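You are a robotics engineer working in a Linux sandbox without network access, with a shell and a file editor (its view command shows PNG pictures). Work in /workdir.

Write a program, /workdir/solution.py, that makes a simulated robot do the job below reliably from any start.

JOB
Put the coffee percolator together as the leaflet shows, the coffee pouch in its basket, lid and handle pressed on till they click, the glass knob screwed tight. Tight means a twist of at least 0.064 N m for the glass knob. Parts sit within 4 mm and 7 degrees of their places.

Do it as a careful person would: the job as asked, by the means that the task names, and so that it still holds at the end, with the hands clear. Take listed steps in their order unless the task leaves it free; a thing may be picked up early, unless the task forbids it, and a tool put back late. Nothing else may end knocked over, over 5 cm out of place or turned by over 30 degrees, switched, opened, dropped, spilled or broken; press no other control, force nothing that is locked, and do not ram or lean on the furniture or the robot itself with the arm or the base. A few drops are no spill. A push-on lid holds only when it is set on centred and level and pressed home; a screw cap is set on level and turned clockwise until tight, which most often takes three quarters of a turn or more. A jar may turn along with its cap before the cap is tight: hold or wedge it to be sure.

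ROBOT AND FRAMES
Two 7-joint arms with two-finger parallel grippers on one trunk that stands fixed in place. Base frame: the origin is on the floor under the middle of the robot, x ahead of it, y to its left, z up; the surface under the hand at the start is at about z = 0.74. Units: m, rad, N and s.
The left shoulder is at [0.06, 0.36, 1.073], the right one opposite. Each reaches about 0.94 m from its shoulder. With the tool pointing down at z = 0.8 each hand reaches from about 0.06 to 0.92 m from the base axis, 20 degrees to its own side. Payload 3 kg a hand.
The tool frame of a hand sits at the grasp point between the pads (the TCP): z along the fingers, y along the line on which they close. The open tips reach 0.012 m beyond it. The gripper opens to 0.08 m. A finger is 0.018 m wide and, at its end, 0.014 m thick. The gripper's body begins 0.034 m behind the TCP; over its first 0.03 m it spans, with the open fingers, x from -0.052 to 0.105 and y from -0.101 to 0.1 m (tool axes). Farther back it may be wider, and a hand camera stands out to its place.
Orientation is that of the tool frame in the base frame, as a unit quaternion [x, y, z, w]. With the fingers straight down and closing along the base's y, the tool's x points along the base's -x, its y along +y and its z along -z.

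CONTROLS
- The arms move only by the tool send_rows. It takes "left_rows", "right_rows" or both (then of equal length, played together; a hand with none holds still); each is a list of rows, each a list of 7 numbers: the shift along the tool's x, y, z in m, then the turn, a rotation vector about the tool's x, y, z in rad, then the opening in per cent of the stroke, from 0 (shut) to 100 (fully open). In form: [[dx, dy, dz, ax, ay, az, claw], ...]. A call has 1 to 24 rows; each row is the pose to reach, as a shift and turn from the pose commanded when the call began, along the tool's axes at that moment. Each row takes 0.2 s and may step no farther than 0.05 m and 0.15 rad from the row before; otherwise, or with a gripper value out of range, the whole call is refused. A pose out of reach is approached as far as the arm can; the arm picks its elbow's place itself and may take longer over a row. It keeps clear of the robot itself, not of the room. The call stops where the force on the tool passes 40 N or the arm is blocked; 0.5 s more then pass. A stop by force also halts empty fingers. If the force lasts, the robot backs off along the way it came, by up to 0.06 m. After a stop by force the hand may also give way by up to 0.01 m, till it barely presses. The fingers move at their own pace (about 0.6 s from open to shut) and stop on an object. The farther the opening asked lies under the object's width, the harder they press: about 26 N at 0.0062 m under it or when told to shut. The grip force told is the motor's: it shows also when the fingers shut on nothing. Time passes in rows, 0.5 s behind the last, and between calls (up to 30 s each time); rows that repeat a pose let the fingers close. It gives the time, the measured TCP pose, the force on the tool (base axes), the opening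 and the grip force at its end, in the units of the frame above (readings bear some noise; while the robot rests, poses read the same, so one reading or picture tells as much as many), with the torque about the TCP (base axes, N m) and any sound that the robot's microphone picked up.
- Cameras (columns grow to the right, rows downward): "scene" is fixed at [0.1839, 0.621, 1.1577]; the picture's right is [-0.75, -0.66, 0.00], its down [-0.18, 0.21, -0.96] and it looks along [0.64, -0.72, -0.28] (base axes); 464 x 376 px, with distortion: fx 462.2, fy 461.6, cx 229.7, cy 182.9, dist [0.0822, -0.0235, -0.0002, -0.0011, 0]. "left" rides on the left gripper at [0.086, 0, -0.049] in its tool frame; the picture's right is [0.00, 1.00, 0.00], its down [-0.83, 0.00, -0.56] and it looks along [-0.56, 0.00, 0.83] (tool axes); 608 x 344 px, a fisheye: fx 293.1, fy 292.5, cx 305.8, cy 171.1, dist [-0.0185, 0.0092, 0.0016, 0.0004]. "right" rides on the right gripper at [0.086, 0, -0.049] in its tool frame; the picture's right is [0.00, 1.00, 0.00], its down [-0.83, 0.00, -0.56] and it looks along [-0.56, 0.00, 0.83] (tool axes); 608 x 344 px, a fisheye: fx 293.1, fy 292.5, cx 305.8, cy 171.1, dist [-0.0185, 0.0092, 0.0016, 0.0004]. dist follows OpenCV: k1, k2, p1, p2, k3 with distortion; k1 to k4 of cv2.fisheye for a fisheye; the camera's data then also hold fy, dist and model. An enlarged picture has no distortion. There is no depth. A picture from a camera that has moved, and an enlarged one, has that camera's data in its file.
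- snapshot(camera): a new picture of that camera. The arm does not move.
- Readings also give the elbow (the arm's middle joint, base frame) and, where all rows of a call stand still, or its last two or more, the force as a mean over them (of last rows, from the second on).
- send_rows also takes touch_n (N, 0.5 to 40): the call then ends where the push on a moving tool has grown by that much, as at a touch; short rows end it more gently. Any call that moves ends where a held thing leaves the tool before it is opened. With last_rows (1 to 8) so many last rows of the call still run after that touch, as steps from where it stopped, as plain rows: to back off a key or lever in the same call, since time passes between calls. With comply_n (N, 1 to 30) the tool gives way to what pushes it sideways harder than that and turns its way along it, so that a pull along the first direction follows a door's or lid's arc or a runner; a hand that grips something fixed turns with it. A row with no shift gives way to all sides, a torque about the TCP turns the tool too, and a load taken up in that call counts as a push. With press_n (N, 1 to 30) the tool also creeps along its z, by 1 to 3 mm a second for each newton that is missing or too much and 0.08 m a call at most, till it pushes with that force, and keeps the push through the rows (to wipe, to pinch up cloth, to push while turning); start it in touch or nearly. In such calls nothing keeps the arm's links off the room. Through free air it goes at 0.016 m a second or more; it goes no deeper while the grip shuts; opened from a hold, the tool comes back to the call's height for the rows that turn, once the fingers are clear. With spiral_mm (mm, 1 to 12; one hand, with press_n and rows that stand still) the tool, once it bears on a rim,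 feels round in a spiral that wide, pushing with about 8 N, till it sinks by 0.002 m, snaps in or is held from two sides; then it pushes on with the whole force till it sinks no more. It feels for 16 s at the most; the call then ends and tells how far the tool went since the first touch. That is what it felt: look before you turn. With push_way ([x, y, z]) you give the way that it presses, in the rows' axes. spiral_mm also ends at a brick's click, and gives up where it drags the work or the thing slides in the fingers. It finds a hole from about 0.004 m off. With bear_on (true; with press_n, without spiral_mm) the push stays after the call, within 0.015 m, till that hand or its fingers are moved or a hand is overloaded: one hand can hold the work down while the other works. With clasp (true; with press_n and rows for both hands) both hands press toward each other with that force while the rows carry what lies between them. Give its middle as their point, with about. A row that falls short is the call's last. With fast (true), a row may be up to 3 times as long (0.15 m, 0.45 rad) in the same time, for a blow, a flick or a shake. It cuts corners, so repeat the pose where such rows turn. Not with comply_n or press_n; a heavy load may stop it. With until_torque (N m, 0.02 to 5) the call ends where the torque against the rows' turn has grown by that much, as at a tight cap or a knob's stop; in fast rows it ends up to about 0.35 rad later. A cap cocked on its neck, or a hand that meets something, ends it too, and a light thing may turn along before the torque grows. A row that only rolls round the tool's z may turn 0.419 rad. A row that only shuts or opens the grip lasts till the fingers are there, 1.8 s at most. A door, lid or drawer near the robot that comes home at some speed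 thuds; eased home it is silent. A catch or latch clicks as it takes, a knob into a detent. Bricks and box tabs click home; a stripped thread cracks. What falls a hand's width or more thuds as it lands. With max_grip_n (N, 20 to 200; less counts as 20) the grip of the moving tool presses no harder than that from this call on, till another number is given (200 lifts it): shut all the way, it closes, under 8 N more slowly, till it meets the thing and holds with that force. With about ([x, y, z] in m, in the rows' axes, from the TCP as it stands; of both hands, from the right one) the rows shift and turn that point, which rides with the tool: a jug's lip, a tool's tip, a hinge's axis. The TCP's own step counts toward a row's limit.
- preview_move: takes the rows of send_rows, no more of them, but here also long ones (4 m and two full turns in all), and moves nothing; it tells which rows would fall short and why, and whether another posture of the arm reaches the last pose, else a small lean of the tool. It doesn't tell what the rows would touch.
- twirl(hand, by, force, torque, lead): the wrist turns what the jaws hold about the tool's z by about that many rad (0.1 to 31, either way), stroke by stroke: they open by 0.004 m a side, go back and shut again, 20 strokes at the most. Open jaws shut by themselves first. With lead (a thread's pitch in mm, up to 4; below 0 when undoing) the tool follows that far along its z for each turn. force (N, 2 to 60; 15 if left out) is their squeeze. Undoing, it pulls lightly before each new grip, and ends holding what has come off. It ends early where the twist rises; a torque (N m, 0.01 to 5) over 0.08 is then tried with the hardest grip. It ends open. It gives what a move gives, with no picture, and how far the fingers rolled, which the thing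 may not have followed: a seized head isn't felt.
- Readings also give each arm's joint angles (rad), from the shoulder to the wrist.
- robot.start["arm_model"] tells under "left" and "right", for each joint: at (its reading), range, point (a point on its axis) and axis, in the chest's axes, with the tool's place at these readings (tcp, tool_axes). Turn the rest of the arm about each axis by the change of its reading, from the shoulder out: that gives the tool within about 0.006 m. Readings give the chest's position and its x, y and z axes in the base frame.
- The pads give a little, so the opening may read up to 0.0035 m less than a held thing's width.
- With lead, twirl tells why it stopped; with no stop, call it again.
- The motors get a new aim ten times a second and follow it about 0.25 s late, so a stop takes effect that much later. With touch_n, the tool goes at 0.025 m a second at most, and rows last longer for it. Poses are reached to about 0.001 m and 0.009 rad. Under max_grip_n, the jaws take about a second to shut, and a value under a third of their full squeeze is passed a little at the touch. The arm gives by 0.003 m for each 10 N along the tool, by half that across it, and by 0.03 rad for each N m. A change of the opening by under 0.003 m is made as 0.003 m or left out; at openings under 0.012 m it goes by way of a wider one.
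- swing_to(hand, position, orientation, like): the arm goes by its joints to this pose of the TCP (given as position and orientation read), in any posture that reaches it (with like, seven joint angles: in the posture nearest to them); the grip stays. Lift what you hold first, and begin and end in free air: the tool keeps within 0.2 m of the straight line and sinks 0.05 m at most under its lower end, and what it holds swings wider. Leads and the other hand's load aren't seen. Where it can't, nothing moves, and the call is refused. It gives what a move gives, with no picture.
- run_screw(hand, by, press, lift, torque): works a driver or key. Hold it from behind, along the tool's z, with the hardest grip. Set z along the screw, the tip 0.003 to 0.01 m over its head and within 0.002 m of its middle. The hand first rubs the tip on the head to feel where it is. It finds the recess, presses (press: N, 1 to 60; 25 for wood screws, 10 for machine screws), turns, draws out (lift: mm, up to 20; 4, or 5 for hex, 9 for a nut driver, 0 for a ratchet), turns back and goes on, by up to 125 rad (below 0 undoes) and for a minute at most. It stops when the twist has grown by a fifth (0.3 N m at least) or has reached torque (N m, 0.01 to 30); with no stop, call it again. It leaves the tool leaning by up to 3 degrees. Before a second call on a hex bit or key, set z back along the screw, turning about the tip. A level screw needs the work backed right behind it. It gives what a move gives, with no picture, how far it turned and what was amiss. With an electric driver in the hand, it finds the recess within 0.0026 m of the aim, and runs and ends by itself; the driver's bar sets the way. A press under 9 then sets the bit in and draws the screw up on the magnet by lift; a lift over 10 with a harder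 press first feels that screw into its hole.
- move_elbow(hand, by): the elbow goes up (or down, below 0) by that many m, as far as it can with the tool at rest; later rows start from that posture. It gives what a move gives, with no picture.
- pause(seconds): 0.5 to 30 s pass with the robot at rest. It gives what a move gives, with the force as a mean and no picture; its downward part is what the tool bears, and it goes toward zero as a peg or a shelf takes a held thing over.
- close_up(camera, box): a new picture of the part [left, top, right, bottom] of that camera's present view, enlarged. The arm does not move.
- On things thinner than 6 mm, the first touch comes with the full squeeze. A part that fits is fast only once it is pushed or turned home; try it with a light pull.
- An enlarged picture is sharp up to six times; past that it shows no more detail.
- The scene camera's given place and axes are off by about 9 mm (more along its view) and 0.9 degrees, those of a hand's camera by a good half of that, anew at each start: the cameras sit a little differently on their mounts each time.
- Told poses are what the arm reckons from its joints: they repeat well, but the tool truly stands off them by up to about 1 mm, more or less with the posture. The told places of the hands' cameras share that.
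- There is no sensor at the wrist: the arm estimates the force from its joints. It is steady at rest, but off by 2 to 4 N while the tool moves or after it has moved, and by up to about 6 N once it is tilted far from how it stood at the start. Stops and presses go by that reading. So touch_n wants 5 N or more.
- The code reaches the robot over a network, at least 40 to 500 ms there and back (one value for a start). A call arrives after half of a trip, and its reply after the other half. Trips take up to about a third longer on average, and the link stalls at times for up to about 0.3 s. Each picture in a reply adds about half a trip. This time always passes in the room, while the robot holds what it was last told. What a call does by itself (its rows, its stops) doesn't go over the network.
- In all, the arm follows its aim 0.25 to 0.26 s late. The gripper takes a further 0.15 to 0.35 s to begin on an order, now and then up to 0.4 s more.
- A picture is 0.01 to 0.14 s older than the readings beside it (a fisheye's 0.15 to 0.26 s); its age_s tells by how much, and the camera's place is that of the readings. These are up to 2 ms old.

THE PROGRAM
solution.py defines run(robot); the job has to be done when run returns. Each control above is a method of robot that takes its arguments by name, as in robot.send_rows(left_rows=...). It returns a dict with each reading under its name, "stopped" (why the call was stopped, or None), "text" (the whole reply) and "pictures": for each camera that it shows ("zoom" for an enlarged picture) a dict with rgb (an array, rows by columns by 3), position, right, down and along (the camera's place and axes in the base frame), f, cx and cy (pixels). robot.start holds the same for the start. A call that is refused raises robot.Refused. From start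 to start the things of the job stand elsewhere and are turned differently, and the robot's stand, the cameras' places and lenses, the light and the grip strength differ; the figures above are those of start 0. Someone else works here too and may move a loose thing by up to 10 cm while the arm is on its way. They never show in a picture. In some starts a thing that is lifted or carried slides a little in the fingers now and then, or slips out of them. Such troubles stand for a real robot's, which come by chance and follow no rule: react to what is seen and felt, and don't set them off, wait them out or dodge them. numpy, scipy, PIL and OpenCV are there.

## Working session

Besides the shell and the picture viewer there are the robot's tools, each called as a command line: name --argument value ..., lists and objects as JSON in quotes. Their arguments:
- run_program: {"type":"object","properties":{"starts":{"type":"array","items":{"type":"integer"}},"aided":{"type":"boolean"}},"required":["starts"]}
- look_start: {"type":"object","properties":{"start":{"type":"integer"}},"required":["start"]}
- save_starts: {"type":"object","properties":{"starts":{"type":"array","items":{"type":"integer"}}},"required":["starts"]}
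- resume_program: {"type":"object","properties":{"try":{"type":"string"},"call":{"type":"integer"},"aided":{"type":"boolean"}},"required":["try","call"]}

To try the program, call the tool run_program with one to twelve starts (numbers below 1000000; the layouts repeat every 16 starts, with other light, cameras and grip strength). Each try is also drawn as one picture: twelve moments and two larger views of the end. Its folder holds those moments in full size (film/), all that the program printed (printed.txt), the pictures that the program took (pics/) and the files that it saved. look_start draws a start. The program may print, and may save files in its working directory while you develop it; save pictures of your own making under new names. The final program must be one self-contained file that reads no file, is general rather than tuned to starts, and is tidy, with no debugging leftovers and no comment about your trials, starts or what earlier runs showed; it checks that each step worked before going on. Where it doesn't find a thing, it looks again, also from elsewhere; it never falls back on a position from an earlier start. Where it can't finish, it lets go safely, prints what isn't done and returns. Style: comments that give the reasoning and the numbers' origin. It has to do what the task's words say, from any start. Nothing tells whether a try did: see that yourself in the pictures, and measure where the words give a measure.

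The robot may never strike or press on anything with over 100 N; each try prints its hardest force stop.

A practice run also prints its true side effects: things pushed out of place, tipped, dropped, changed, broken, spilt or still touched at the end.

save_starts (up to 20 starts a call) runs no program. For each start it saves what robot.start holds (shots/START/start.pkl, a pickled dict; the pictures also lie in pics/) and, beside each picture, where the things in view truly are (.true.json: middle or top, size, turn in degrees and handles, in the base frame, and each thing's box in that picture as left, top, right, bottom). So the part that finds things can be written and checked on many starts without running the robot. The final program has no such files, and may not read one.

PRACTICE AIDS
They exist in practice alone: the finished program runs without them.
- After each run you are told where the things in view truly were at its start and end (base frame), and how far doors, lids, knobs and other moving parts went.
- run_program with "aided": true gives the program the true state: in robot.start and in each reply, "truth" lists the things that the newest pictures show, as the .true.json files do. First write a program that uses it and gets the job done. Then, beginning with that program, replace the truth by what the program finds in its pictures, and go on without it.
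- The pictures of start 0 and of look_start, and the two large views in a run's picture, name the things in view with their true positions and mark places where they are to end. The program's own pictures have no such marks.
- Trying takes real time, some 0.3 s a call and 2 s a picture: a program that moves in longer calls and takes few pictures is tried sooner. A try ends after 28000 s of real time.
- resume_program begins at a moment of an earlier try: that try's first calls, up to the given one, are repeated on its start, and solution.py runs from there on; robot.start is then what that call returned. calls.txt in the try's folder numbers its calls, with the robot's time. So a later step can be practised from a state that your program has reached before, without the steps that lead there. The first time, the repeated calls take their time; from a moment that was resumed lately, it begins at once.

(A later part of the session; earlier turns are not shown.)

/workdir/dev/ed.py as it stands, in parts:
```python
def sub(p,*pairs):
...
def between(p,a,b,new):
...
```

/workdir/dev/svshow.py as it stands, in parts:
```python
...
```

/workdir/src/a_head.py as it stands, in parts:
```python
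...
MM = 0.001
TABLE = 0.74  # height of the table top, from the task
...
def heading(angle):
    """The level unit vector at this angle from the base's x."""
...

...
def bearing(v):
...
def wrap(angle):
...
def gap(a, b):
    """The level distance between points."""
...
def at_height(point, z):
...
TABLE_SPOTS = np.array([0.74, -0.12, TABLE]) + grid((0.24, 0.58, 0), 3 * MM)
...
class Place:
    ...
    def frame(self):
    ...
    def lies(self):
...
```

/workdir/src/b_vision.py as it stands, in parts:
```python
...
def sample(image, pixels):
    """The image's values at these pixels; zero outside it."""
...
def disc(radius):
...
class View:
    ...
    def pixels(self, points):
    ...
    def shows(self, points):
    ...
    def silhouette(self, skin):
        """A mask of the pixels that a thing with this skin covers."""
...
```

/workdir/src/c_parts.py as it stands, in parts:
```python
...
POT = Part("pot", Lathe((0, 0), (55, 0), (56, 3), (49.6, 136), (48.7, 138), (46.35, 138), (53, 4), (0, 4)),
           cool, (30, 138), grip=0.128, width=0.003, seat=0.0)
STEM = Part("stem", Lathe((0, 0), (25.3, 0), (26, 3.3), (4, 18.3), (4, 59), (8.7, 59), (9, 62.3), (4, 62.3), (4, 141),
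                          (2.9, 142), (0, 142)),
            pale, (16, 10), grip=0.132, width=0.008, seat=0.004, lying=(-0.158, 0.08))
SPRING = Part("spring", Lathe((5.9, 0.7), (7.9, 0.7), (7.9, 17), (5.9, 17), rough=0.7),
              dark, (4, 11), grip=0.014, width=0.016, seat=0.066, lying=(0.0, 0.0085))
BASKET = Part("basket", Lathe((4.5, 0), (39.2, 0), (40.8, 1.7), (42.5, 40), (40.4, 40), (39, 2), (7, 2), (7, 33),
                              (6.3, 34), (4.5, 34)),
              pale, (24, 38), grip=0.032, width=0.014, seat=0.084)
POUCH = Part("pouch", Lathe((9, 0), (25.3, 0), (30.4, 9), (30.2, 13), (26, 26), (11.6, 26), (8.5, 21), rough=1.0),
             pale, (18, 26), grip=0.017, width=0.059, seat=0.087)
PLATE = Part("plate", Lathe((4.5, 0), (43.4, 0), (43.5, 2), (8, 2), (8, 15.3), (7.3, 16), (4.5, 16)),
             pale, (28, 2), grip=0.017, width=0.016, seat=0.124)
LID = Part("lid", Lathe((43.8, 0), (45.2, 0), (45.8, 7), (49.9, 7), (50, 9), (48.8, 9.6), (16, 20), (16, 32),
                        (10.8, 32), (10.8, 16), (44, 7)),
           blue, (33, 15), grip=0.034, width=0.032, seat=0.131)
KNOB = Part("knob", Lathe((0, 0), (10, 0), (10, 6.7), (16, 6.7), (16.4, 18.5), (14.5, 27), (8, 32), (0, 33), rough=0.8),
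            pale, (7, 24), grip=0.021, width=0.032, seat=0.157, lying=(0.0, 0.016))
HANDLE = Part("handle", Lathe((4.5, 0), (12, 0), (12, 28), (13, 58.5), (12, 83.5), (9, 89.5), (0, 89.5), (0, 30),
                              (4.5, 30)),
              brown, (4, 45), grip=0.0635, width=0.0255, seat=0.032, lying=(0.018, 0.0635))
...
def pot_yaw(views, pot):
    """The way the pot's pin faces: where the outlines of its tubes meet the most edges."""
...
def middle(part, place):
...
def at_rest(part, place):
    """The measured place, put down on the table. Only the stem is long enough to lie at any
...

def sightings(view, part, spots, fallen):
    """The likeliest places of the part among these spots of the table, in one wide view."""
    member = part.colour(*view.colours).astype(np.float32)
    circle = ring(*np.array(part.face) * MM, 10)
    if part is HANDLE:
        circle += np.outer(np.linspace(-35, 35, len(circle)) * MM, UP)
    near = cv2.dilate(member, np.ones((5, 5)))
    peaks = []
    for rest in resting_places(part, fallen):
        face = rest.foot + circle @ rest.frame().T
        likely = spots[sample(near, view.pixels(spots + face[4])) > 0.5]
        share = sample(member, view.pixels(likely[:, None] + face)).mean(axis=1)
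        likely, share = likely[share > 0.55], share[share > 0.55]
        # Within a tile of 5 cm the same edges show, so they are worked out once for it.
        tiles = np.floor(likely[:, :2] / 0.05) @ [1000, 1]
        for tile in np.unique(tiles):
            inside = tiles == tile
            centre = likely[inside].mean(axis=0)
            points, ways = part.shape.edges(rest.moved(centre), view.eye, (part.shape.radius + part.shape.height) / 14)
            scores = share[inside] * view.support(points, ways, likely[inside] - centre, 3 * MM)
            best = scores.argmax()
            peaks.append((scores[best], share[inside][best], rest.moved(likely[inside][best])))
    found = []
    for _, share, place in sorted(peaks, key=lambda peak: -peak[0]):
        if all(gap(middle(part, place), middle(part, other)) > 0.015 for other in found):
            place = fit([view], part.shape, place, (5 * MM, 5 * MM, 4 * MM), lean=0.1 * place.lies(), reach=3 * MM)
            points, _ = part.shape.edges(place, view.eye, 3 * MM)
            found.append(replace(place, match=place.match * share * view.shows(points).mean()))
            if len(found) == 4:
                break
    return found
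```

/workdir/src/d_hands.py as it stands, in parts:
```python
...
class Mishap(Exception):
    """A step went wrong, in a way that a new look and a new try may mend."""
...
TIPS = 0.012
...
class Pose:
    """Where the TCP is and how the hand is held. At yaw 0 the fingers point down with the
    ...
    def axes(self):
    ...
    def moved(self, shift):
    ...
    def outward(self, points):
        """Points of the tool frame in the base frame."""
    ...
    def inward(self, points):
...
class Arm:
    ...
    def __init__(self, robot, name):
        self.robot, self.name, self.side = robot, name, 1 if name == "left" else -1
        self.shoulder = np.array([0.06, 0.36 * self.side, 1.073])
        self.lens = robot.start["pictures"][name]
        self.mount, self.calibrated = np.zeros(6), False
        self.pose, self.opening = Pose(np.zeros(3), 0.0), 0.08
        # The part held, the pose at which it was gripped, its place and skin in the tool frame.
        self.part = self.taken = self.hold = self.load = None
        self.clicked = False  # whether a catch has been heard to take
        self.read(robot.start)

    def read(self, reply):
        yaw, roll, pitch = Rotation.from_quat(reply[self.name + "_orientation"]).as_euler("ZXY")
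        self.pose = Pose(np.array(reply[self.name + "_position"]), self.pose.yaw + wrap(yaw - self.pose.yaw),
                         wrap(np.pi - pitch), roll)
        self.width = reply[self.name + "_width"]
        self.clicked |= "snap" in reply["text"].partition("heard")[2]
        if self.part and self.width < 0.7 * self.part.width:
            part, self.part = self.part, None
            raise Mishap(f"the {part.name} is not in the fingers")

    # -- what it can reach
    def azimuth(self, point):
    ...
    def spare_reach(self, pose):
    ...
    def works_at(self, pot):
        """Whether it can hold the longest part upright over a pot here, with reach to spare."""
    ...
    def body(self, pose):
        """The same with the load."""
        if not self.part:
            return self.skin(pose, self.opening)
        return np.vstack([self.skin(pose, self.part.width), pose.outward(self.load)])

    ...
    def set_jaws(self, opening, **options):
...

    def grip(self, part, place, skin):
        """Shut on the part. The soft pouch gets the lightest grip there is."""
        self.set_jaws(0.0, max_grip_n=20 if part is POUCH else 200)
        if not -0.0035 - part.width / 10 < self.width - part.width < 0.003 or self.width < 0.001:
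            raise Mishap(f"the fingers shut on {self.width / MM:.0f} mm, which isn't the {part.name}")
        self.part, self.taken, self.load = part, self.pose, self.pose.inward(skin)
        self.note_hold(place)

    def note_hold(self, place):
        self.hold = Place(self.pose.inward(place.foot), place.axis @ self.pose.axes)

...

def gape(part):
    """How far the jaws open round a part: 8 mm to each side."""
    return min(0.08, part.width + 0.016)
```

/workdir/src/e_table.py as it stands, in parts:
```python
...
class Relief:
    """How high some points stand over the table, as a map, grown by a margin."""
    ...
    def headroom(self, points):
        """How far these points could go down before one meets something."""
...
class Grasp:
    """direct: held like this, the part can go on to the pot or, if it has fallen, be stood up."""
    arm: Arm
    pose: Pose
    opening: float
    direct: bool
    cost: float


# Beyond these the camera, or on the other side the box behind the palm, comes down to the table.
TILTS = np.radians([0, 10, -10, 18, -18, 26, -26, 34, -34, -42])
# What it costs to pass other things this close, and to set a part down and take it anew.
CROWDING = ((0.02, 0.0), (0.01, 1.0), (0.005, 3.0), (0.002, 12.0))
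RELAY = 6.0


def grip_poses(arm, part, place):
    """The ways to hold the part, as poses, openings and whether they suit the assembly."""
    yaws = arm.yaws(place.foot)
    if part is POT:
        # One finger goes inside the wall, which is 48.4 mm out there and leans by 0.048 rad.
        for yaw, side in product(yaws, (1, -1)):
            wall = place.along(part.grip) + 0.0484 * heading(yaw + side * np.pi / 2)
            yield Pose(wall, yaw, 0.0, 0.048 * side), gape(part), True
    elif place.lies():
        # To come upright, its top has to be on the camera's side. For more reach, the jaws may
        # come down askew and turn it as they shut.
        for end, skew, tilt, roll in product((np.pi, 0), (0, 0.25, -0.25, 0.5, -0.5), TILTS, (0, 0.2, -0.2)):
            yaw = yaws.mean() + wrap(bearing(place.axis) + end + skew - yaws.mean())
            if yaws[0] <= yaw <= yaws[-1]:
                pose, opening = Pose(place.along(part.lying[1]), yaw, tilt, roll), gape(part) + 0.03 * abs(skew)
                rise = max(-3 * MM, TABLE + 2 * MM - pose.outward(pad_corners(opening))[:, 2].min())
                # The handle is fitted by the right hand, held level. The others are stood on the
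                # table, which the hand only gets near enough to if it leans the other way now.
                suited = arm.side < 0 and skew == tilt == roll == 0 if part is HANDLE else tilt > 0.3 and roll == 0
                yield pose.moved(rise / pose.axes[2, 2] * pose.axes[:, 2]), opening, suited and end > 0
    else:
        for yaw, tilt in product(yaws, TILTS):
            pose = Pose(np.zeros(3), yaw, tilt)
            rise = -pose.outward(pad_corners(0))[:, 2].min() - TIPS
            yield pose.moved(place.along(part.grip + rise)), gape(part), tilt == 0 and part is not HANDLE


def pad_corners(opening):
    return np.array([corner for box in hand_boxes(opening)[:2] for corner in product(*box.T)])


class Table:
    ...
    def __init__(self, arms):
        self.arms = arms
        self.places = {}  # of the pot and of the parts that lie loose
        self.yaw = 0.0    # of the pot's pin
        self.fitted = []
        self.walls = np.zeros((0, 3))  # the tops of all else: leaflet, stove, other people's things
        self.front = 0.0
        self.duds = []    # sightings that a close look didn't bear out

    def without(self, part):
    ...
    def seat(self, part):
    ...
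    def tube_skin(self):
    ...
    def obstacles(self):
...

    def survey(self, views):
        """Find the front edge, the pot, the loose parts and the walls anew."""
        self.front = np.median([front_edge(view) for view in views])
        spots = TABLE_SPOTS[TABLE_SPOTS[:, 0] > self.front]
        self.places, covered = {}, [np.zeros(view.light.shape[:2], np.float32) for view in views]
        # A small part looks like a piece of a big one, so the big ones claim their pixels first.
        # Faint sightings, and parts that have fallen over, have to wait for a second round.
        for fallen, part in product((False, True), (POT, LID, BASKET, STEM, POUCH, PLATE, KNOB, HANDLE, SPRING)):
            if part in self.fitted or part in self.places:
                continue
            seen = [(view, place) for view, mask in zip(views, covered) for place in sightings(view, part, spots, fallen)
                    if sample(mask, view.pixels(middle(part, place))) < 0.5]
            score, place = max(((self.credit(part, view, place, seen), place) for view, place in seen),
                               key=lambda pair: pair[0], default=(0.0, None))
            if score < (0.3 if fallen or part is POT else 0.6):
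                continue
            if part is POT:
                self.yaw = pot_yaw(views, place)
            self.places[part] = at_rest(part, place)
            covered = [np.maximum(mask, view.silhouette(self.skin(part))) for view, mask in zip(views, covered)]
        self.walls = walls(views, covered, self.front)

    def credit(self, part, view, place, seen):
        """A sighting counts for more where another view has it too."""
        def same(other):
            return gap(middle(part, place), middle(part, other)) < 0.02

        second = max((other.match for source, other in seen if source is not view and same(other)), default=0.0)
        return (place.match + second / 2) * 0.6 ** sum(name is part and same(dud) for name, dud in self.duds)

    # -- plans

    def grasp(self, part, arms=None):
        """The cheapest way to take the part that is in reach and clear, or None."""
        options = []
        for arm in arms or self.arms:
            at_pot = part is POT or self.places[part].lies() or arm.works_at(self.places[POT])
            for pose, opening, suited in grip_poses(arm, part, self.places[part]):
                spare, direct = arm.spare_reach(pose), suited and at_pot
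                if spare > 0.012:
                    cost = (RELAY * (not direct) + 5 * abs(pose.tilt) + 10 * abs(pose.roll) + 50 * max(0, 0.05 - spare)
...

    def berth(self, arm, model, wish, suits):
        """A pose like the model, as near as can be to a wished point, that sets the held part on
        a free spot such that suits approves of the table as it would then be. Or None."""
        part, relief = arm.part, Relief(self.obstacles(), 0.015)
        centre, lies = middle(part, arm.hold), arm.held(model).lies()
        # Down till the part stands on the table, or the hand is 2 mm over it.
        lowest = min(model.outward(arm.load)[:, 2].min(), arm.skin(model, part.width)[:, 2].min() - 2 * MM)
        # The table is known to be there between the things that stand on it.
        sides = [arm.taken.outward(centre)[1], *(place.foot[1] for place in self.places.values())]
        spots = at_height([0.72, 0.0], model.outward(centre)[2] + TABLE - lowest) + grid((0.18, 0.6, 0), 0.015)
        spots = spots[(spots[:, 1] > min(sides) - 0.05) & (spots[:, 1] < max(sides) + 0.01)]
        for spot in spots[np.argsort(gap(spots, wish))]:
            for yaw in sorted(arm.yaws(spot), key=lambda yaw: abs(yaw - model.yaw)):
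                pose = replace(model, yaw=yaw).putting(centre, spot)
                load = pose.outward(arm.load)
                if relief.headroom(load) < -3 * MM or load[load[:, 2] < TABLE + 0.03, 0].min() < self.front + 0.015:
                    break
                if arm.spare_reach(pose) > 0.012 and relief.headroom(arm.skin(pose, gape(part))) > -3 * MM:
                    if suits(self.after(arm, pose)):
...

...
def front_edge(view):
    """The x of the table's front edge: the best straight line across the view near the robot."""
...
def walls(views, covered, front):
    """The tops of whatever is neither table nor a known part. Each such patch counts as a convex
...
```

View /tmp/a.png

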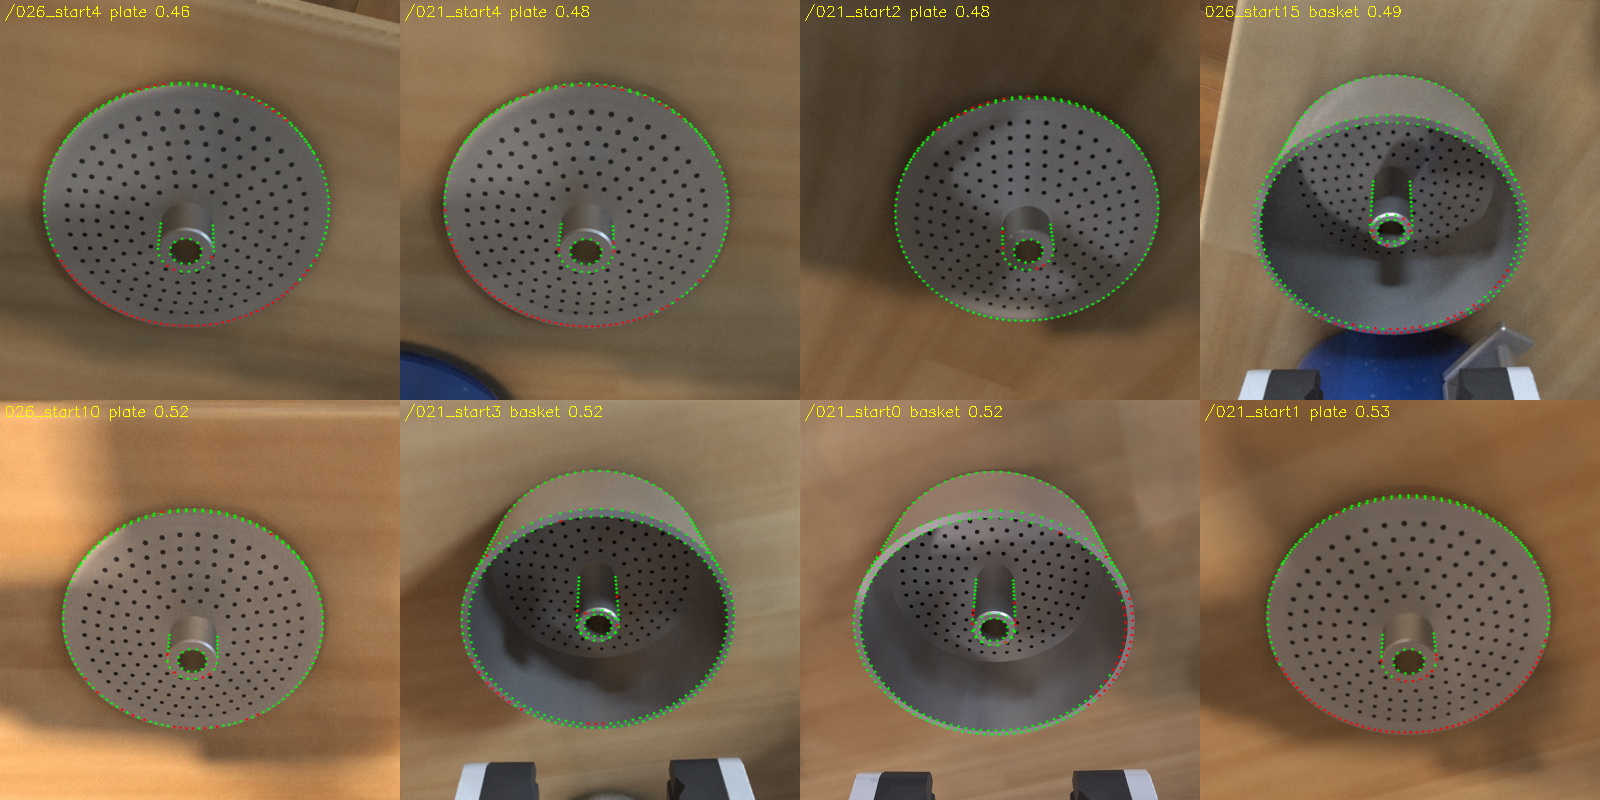

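```bash
cd /workdir && grep -h " see " runs/02[16]_*/dev.txt | grep -v "see find " | sed 's/.*see //' | awk '{print $1"/"$2,$3}' | sed 's/ m/ /' | sort -k1,1 -k2,2n | awk '{n[$1]++; if(n[$1]<=7) a[$1]=a[$1]" "$2; l[$1]=$2} END{for(k in a) print k,n[k],":",a[k],"...",l[k]}' | sort; grep -h -B1 -A6 "Trouble" runs/026_start8/dev.txt | cut -c1-210 | head -50
```

```text
aim/stem 68 :  0.79 0.80 0.82 0.82 0.82 0.83 0.83 ... 1.00
find_pin/pin 15 :  0.30 0.74 0.79 0.80 0.81 0.82 0.82 ... 0.88
find_pot/lid 181 :  0.69 0.72 0.72 0.72 0.72 0.73 0.73 ... 0.95
find_pot/pot 189 :  0.62 0.66 0.71 0.71 0.71 0.71 0.71 ... 0.92
is_seated/basket 17 :  0.90 0.91 0.91 0.91 0.91 0.92 0.92 ... 0.96
is_seated/handle 13 :  0.71 0.73 0.73 0.78 0.78 0.79 0.80 ... 0.88
is_seated/knob 17 :  0.91 0.92 0.92 0.93 0.93 0.94 0.94 ... 0.97
is_seated/lid 17 :  0.77 0.78 0.80 0.81 0.82 0.82 0.82 ... 0.85
is_seated/plate 17 :  0.86 0.91 0.92 0.92 0.93 0.93 0.93 ... 0.97
is_seated/pouch 17 :  0.90 0.90 0.90 0.90 0.90 0.91 0.91 ... 0.94
is_seated/spring 17 :  0.92 0.94 0.95 0.95 0.96 0.96 0.96 ... 0.98
is_seated/stem 18 :  0.92 0.92 0.93 0.93 0.93 0.93 0.93 ... 0.96
measure_load/basket 17 :  0.82 0.83 0.84 0.84 0.85 0.85 0.86 ... 0.89
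measure_load/handle 14 :  0.78 0.80 0.81 0.87 0.87 0.88 0.89 ... 0.92
measure_load/knob 17 :  0.68 0.72 0.75 0.75 0.78 0.79 0.82 ... 0.93
measure_load/lid 17 :  0.72 0.73 0.74 0.74 0.75 0.76 0.76 ... 0.81
measure_load/plate 17 :  0.74 0.75 0.77 0.77 0.77 0.80 0.80 ... 0.89
measure_load/pouch 17 :  0.57 0.58 0.60 0.62 0.63 0.64 0.65 ... 0.73
measure_load/spring 17 :  0.89 0.89 0.89 0.89 0.90 0.91 0.91 ... 0.96
measure_load/stem 18 :  0.70 0.71 0.78 0.78 0.79 0.82 0.82 ... 0.86
screw/knob 103 :  0.81 0.82 0.83 0.85 0.85 0.85 0.85 ... 0.99
[125 259s]   send r {} [0.684  0.0174 0.924 ] F [-0.4, -0.1, -1.2] w 0.0 heard: thud stopped in row 24 (right hand): the held thing left the tool
[125 259s] Trouble: the spring is not in the fingers.
[143 298s]   pot yaw -66 -66.0
[143 298s] survey front 0.530 yaw -66 pot 0.71 (0.695,-0.005) lid 0.96 (0.796,-0.316) basket 0.83 (0.679,0.170) pouch 0.74 (0.841,0.290) plate 0.83 (0.628,-0.296) knob 0.74 (0.573,-0.154) handle 0.75 (0.738,-0.
[149 318s]   see find pot m0.77 at [ 0.6956 -0.0041  0.74  ] moved [0.4 0.6 0. ] lean 0.0 err [0.8 0.7 0. ] tilt 0
[151 320s]   settled in 2 [-0.24  0.38 -0.9 ] [-5.2 -0.7  4.3]
[152 323s]   send l {'touch_n': 8} [ 0.6715 -0.0457  0.8682] F [0.7, -2.8, -0.7] w 0.0194 
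[153 325s]   send l {'max_grip_n': 200} [ 0.6713 -0.0456  0.868 ] F [2.0, -2.5, -1.5] w 0.0032 
--
[176 369s]   see find spring m0.31 at [0.7146 0.1533 0.7463] moved [-2.2  8.5 -1.2] lean 9.6 err [ 89.7 126.1 -11.5] tilt 1
[176 369s] Trouble: the spring is not where it was seen.
[193 404s]   pot yaw -68 -67.0
[193 404s] survey front 0.530 yaw -68 pot 0.73 (0.645,-0.000) lid 0.98 (0.796,-0.316) basket 0.87 (0.660,0.180) pouch 0.71 (0.841,0.290) plate 0.83 (0.628,-0.296) knob 0.75 (0.574,-0.156) handle 0.76 (0.738,-0.
[199 424s]   see find pot m0.78 at [ 0.6455 -0.0005  0.74  ] moved [ 0.1 -0.3  0. ] lean 0.0 err [-0.3  0.3  0. ] tilt 0
[200 426s]   settled in 1 [-0.17 -0.51  0.1 ] [-3.9 -2.2  3.4]
[201 428s]   send l {'touch_n': 8} [0.6707 0.0399 0.8681] F [3.7, -0.8, 0.2] w 0.0194 
[202 430s]   send l {'max_grip_n': 200} [0.6706 0.0398 0.8681] F [3.3, -1.3, 0.2] w 0.0032 
--
[217 459s]   send l {} [0.63   0.1805 0.7875] F [1.1, -1.1, 0.6] w 0.0 stopped in row 10 (left hand): the held thing left the tool;
[217 459s] Trouble: the basket is not in the fingers.
[234 493s]   pot yaw -68 -67.0
[234 493s] survey front 0.530 yaw -68 pot 0.75 (0.646,0.000) lid 0.97 (0.796,-0.317) basket 0.88 (0.630,0.181) pouch 0.72 (0.840,0.290) plate 0.85 (0.628,-0.296) knob 0.71 (0.574,-0.156) handle 0.74 (0.737,-0.5
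[239 507s]   see find pot m0.68 at [0.6458 0.     0.74  ] moved [ 0.1 -0.4  0. ] lean 0.0 err [-0.  -0.1  0. ] tilt 0
[240 509s]   settled in 1 [-0.14 -0.09  0.2 ] [-0.6  1.  -0.1]
[241 512s]   send r {'touch_n': 8} [ 0.6715 -0.0415  0.8683] F [-1.3, -0.9, 0.9] w 0.019 
[242 513s]   send r {'max_grip_n': 200} [ 0.6714 -0.0416  0.868 ] F [-1.8, -0.5, 1.0] w 0.0023 
--
[248 522s] === FIT spring
[248 522s] Trouble: no hand gets at the spring.
[266 560s]   pot yaw -68 -67.0
[266 560s] survey front 0.530 yaw -68 pot 0.73 (0.647,-0.002) lid 0.97 (0.796,-0.317) basket 0.80 (0.630,0.182) pouch 0.68 (0.841,0.290) plate 0.84 (0.628,-0.296) knob 0.71 (0.575,-0.156) handle 0.76 (0.738,-0.
[272 579s]   see find pot m0.78 at [ 0.6469 -0.0012  0.74  ] moved [ 0.   0.4 -0. ] lean 0.0 err [ 0.1  0.6 -0. ] tilt 0
[273 580s]   settled in 1 [-0.06  0.32  0.2 ] [-7.1  0.2  2. ]
[274 583s]   send l {'touch_n': 8} [0.6721 0.04   0.8675] F [1.2, -1.9, -0.3] w 0.019 
[275 585s]   send l {'max_grip_n': 200} [0.6721 0.0399 0.8676] F [2.0, -1.1, -0.8] w 0.0032 
--
[280 593s] === FIT spring
[280 593s] Trouble: no hand gets at the spring.
[296 625s]   pot yaw -68 -68.0
[296 625s] survey front 0.530 yaw -68 pot 0.74 (0.645,0.002) lid 0.97 (0.796,-0.317) basket 0.89 (0.630,0.181) pouch 0.75 (0.841,0.290) plate 0.85 (0.628,-0.296) knob 0.75 (0.575,-0.156) handle 0.78 (0.738,-0.5
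[301 639s]   see find pot m0.68 at [0.6449 0.0018 0.74  ] moved [ 0.3 -0.1  0. ] lean 0.0 err [ 0.2 -0.4  0. ] tilt 0
[302 640s]   settled in 1 [ 0.29  0.07 -0.3 ] [-3.2 -1.5 -1.5]
[303 644s]   send r {'touch_n': 8} [ 0.6711 -0.0392  0.8684] F [-1.2, -1.8, 2.1] w 0.0194 
[304 645s]   send r {'max_grip_n': 200} [ 0.671  -0.0398  0.8684] F [-2.4, -2.3, 2.4] w 0.0025 
--
[309 653s] === FIT spring
[309 653s] Trouble: no hand gets at the spring.
[327 692s]   pot yaw -68 -68.0
[327 692s] survey front 0.530 yaw -68 pot 0.75 (0.646,-0.001) lid 0.95 (0.796,-0.317) basket 0.89 (0.630,0.181) pouch 0.71 (0.840,0.290) plate 0.84 (0.629,-0.296) knob 0.88 (0.575,-0.156) handle 0.77 (0.738,-0.
[333 710s]   see find pot m0.78 at [ 0.6462 -0.001   0.74  ] moved [-0.   0.3  0. ] lean 0.0 err [ 0.4 -0.1  0. ] tilt 0
```

```bash
cd /workdir && python3 dev/svshow.py 026_start8:143:spring 026_start8:234:spring
```

```text
(no output)
```

View /tmp/a.png

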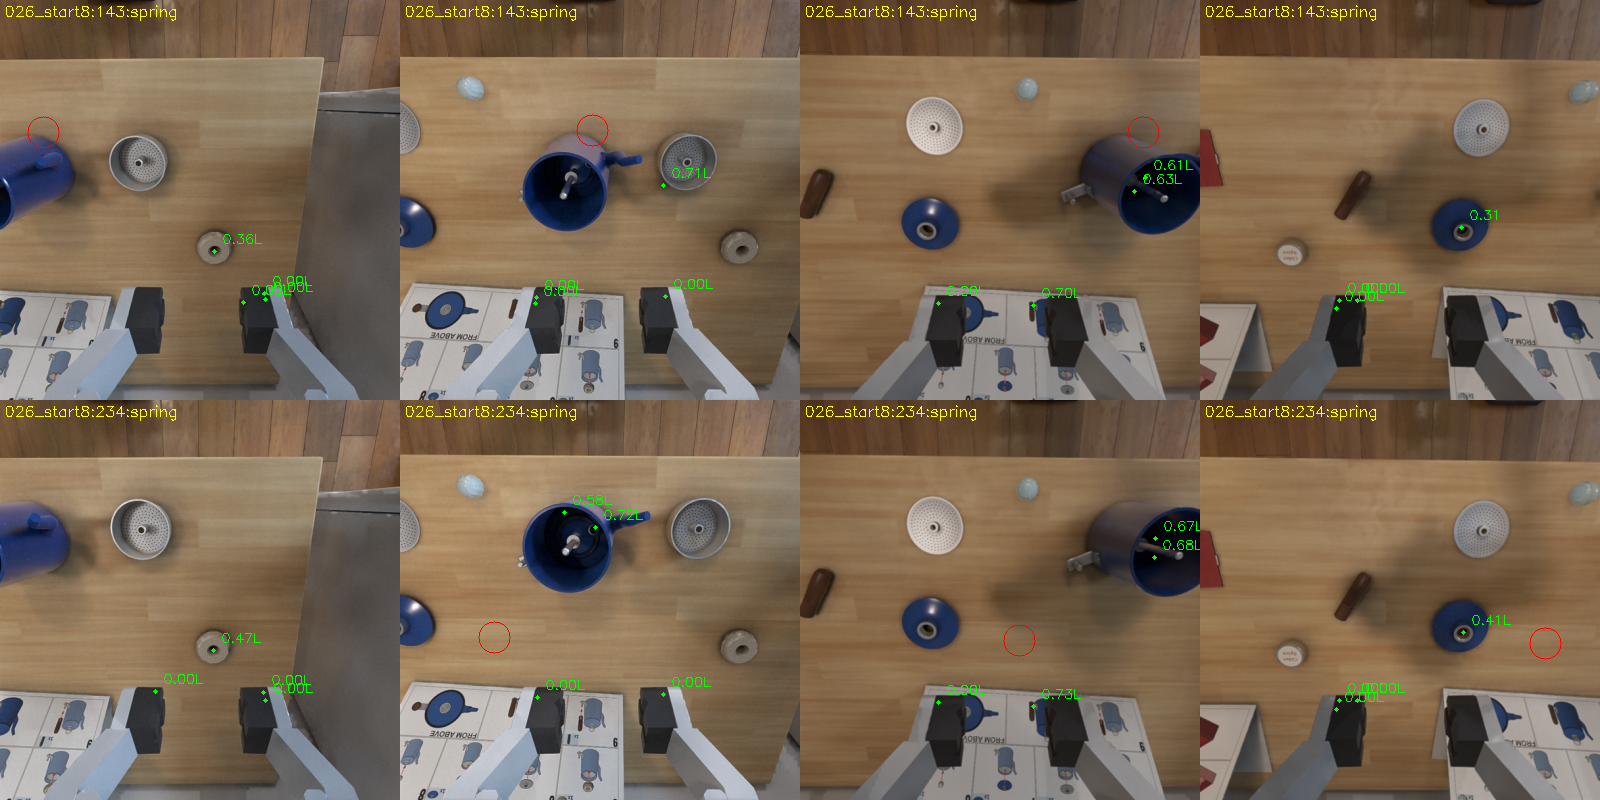

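```bash
cd /workdir && cp -r src dev/src_026 && cat > /tmp/e1.py <<'EOF'
exec(open('/workdir/dev/ed.py').read())
# ---- sightings: free pixels only
sub('c_parts.py',
'''def sightings(view, part, spots, fallen):
    """The likeliest places of the part among these spots of the table, in one wide view."""
    member = part.colour(*view.colours).astype(np.float32)
''','''def sightings(view, covered, part, spots, fallen):
    """The likeliest places of the part among these spots of the table, in one wide view. The
    pixels that other parts cover, and the shadows at their edges, are left out."""
    member = part.colour(*view.colours) * (1 - cv2.dilate(covered, disc(3)))
''',
'''        likely = spots[sample(near, view.pixels(spots + face[4])) > 0.5]
''','''        likely = spots[sample(near, view.pixels(spots + face[4])) > 0.5]
        likely = likely[view.shows(likely + face[4])]
''',
'''        if all(gap(middle(part, place), middle(part, other)) > 0.015 for other in found):
''','''        if all(gap(place.foot, other.foot) > 0.015 for other in found):
''',
'''            if len(found) == 4:''','''            if len(found) == 5:''')

# ---- hands: the width in the grip is kept apart from the part
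sub('d_hands.py',
'''        # The part held, the pose at which it was gripped, its place and skin in the tool frame.
        self.part = self.taken = self.hold = self.load = None
''','''        # The part held, the pose and width of its grip, its place and skin in the tool frame.
        self.part = self.taken = self.span = self.hold = self.load = None
''',
'''self.width < 0.7 * self.part.width:''','''self.width < self.span / 2:''',
'''self.skin(pose, self.part.width), pose''','''self.skin(pose, self.span), pose''')
between('d_hands.py','    def grip(self, part, place, skin):','    def note_hold','''    def grip(self, part, place, skin, span):
        """Shut on the part, which is that wide there. The soft pouch gets the lightest grip."""
        self.set_jaws(0.0, max_grip_n=20 if part is POUCH else 200)
        if not -0.0035 - span / 10 < self.width - span < 0.003 or self.width < 0.001:
            raise Mishap(f"the fingers shut on {self.width / MM:.0f} mm, which isn't the {part.name}")
        self.note_grip(part, place, skin, span)

    def note_grip(self, part, place, skin, span):
        self.part, self.taken, self.span, self.load = part, self.pose, span, self.pose.inward(skin)
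        self.note_hold(place)

''')
sub('d_hands.py',
'''        part, self.part = self.part, None
        self.set_jaws(gape(part))
''','''        self.part = None
        self.set_jaws(gape(self.span))
''',
'''def gape(part):
    """How far the jaws open round a part: 8 mm to each side."""
    return min(0.08, part.width + 0.016)''','''def gape(span):
    """How far the jaws open round a thing this wide: 8 mm to each side."""
    return min(0.08, span + 0.016)''')

# ---- table
between('e_table.py','def grip_poses(arm, part, place):','def pad_corners','''def wall_grips(arm, pot, height):
    """The ways to hold the open pot, with one finger inside. Near the rim its wall is 48.2 mm
    out and leans by 0.048 rad. Like the next two, this gives poses and openings."""
    for yaw, side, tilt in product(arm.yaws(pot.foot), (1, -1), TILTS[:5]):
        wall = pot.along(height) + 0.0482 * heading(yaw + side * np.pi / 2)
        yield Pose(wall, yaw, tilt, 0.048 * side), gape(POT.width)


def standing_grips(arm, part, place, tilts):
    for yaw, tilt in product(arm.yaws(place.foot), tilts):
        pose = Pose(np.zeros(3), yaw, tilt)
        rise = -pose.outward(pad_corners(0))[:, 2].min() - TIPS
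        yield pose.moved(place.along(part.grip + rise)), gape(part.width)


def lying_grips(arm, part, place, *choices):
    """The choices are: how far from its foot it is taken; the hand's yaw against its axis, which
    may be askew since the jaws turn it as they shut; the hand's tilt; and its roll."""
    yaws = arm.yaws(place.foot)
    for along, spin, tilt, roll in product(*choices):
        yaw = yaws.mean() + wrap(bearing(place.axis) + spin - yaws.mean())
        if yaws[0] <= yaw <= yaws[-1]:
            pose, opening = Pose(place.along(along), yaw, tilt, roll), gape(part.width) + 0.03 * abs(np.sin(spin))
            rise = max(-3 * MM, TABLE + 2 * MM - pose.outward(pad_corners(opening))[:, 2].min())
            yield pose.moved(rise / pose.axes[2, 2] * pose.axes[:, 2]), opening


@lru_cache(maxsize=None)
''')
sub('e_table.py',
'''        self.front = 0.0
''','''        self.strangers = Relief(self.walls, 0.0)  # the walls as they were before anything could fall
        self.front = 0.0
''')
between('e_table.py','    def survey(self, views):','    def berth(','''    def survey(self, views):
        """Find the front edge, the pot, the loose parts and the walls anew."""
        self.front = np.median([front_edge(view) for view in views])
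        spots = TABLE_SPOTS[TABLE_SPOTS[:, 0] > self.front]
        spots = spots[np.min([gap(spots, arm.shoulder) for arm in self.arms], axis=0) < FARTHEST]
        self.places, covered = {}, [np.zeros(view.light.shape[:2], np.float32) for view in views]
        # A small part looks like a piece of a big one, so the big ones claim their pixels first.
        # Faint sightings, and parts that have fallen over, have to wait for a second round.
        for fallen, part in product((False, True), (POT, LID, BASKET, STEM, POUCH, PLATE, KNOB, HANDLE, SPRING)):
            if part in self.fitted or part in self.places:
                continue
            seen = [(view, place) for view, mask in zip(views, covered)
                    for place in sightings(view, mask, part, spots, fallen)]
            place = max((replace(place, match=self.credit(part, view, place, seen)) for view, place in seen),
                        key=lambda place: place.match, default=None)
            if not place or place.match < (0.3 if fallen or part is POT else 0.6):
                continue
            if part is POT:
                self.yaw = pot_yaw(views, place)
            self.places[part] = at_rest(part, place)
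            covered = [np.maximum(mask, view.silhouette(self.skin(part))) for view, mask in zip(views, covered)]
        self.walls = walls(views, covered, self.front)

    def credit(self, part, view, place, seen):
        """A sighting counts for more where another view has it too, and for less where it has
        misled before or where something else has stood from the start."""
        def same(other):
            return gap(middle(part, place), middle(part, other)) < 0.02

        second = max((other.match for source, other in seen if source is not view and same(other)), default=0.0)
        doubts = sum(name is part and same(dud) for name, dud in self.duds)
        doubts += self.strangers.headroom(at_height(middle(part, place), TABLE)[None]) < 0
        return (place.match + second / 2) * 0.6 ** doubts

    # -- plans

    def handhold(self, part):
        """What the fingers shut on to take the part: the closed pot goes by its lid or knob."""
        return self.fitted[-1] if part is POT and LID in self.fitted else part

    def grips(self, arm, part, direct):
        """The ways for this arm to hold the part: the direct ones, or all."""
        place, top = self.places[part], self.handhold(part)
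        if top is POT:  # with the basket in, only the tips find room, 2.5 mm over the plate
            return wall_grips(arm, place, PLATE.seat + 0.0045 + TIPS if BASKET in self.fitted else POT.grip)
        if part is POT:
            return standing_grips(arm, top, self.seat(top), TILTS[:7])
        if not place.lies():
            fits = part is not HANDLE and POT in self.places and arm.works_at(self.places[POT])
            return standing_grips(arm, part, place, TILTS[:fits] if direct else TILTS)
        if direct:
            # To come upright, its top has to be on the camera's side. The handle is fitted by the
            # right hand, held level. The others are stood on the table, which the hand only gets
            # near enough to if it leans the other way now.
            tilts = TILTS[:arm.side < 0] if part is HANDLE else TILTS[TILTS > 0.3]
            return lying_grips(arm, part, place, part.lying[1:], [np.pi], tilts, [0])
        ends = [share * part.shape.height for share in (0.25, 0.85) if part in (STEM, HANDLE)]
        spins = np.add.outer([0, np.pi], [0, 0.25, -0.25, 0.5, -0.5]).ravel()
        return lying_grips(arm, part, place, [part.lying[1], *ends], spins, TILTS, (0, 0.2, -0.2))

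    def grasp(self, part, relay=True):
        """The cheapest way to take the part that is in reach and clear, or None."""
        points = np.vstack([self.without(part).obstacles(), *[self.tube_skin() for _ in range(part is POT)]])
        reliefs = [(Relief(points, margin), extra) for margin, extra in CROWDING]
        best = None
        for direct in (True, False)[:1 + (relay and part is not POT)]:
            if best and best.cost < RELAY:
                break
            options = [Grasp.priced(arm, part, pose, opening, direct) for arm in self.arms if arm.calibrated
                       for pose, opening in self.grips(arm, part, direct) if arm.spare_reach(pose) > 0.012]
            for option in sorted(options, key=lambda option: option.cost):
                if best and best.cost <= option.cost:
                    break
                skin = option.arm.skin(option.pose, option.opening)
                cost = option.cost + next((extra for relief, extra in reliefs if relief.headroom(skin) > 0), np.inf)
                if cost < (best.cost if best else np.inf):
                    best = replace(option, cost=cost)
        return best

    def handy(self, part, limit, relay=False):
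        """Whether the part can be taken for less than limit."""
        grasp = self.grasp(part, relay)
        return grasp is not None and grasp.cost < limit

    def served(self):
        return all(arm.works_at(self.places[POT]) for arm in self.arms)

    def room(self):
        """How far the loose parts keep from the pot's axis."""
        return min((gap(self.places[POT].foot, place.along(end)) for part, place in self.places.items()
                    if part is not POT for end in (0, part.shape.height)), default=np.inf)

    def movable(self, part, test):
        """Whether the part can be taken and set down such that the table then passes the test."""
        grasp = self.grasp(part)
        if not grasp:
            return False
        arm = copy(grasp.arm)
        arm.pose = grasp.pose
        arm.note_grip(part, self.places[part], self.skin(part), self.handhold(part).width)
        return self.without(part).berth(arm, arm.pose, arm.pose.position, test) is not None

''')
sub('e_table.py',
'''    direct: bool
    cost: float
''','''    direct: bool
    cost: float

    @classmethod
    def priced(cls, arm, part, pose, opening, direct):
        """Best is an upright hand with reach to spare, square to the part, the wrist unwound."""
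        cost = (RELAY * (not direct) + 5 * abs(pose.tilt) + 10 * abs(pose.roll) + 50 * max(0, 0.05 - arm.spare_reach(pose))
                + 50 * (opening - gape(part.width)) * (part is not POT) + 0.3 * abs(pose.yaw - arm.azimuth(pose.position)))
        return cls(arm, pose, opening, direct, cost)
''',
'''RELAY = 6.0
''','''RELAY = 6.0
FARTHEST = 0.91  # from a shoulder: how far over the table a leaning hand gets
''',
'''arm.skin(model, part.width)''','''arm.skin(model, arm.span)''',
'''        # The table is known to be there between the things that stand on it.
        sides = [arm.taken.outward(centre)[1], *(place.foot[1] for place in self.places.values())]
''','''        # The table is known to be there before the robot, and between the things that stand on it.
        sides = [-0.25, 0.25, arm.taken.outward(centre)[1], *(place.foot[1] for place in self.places.values())]
''',
'''arm.skin(pose, gape(part))''','''arm.skin(pose, gape(arm.span))''')
EOF
python3 /tmp/e1.py && ./build.sh
```

```text
1606 solution.py
```

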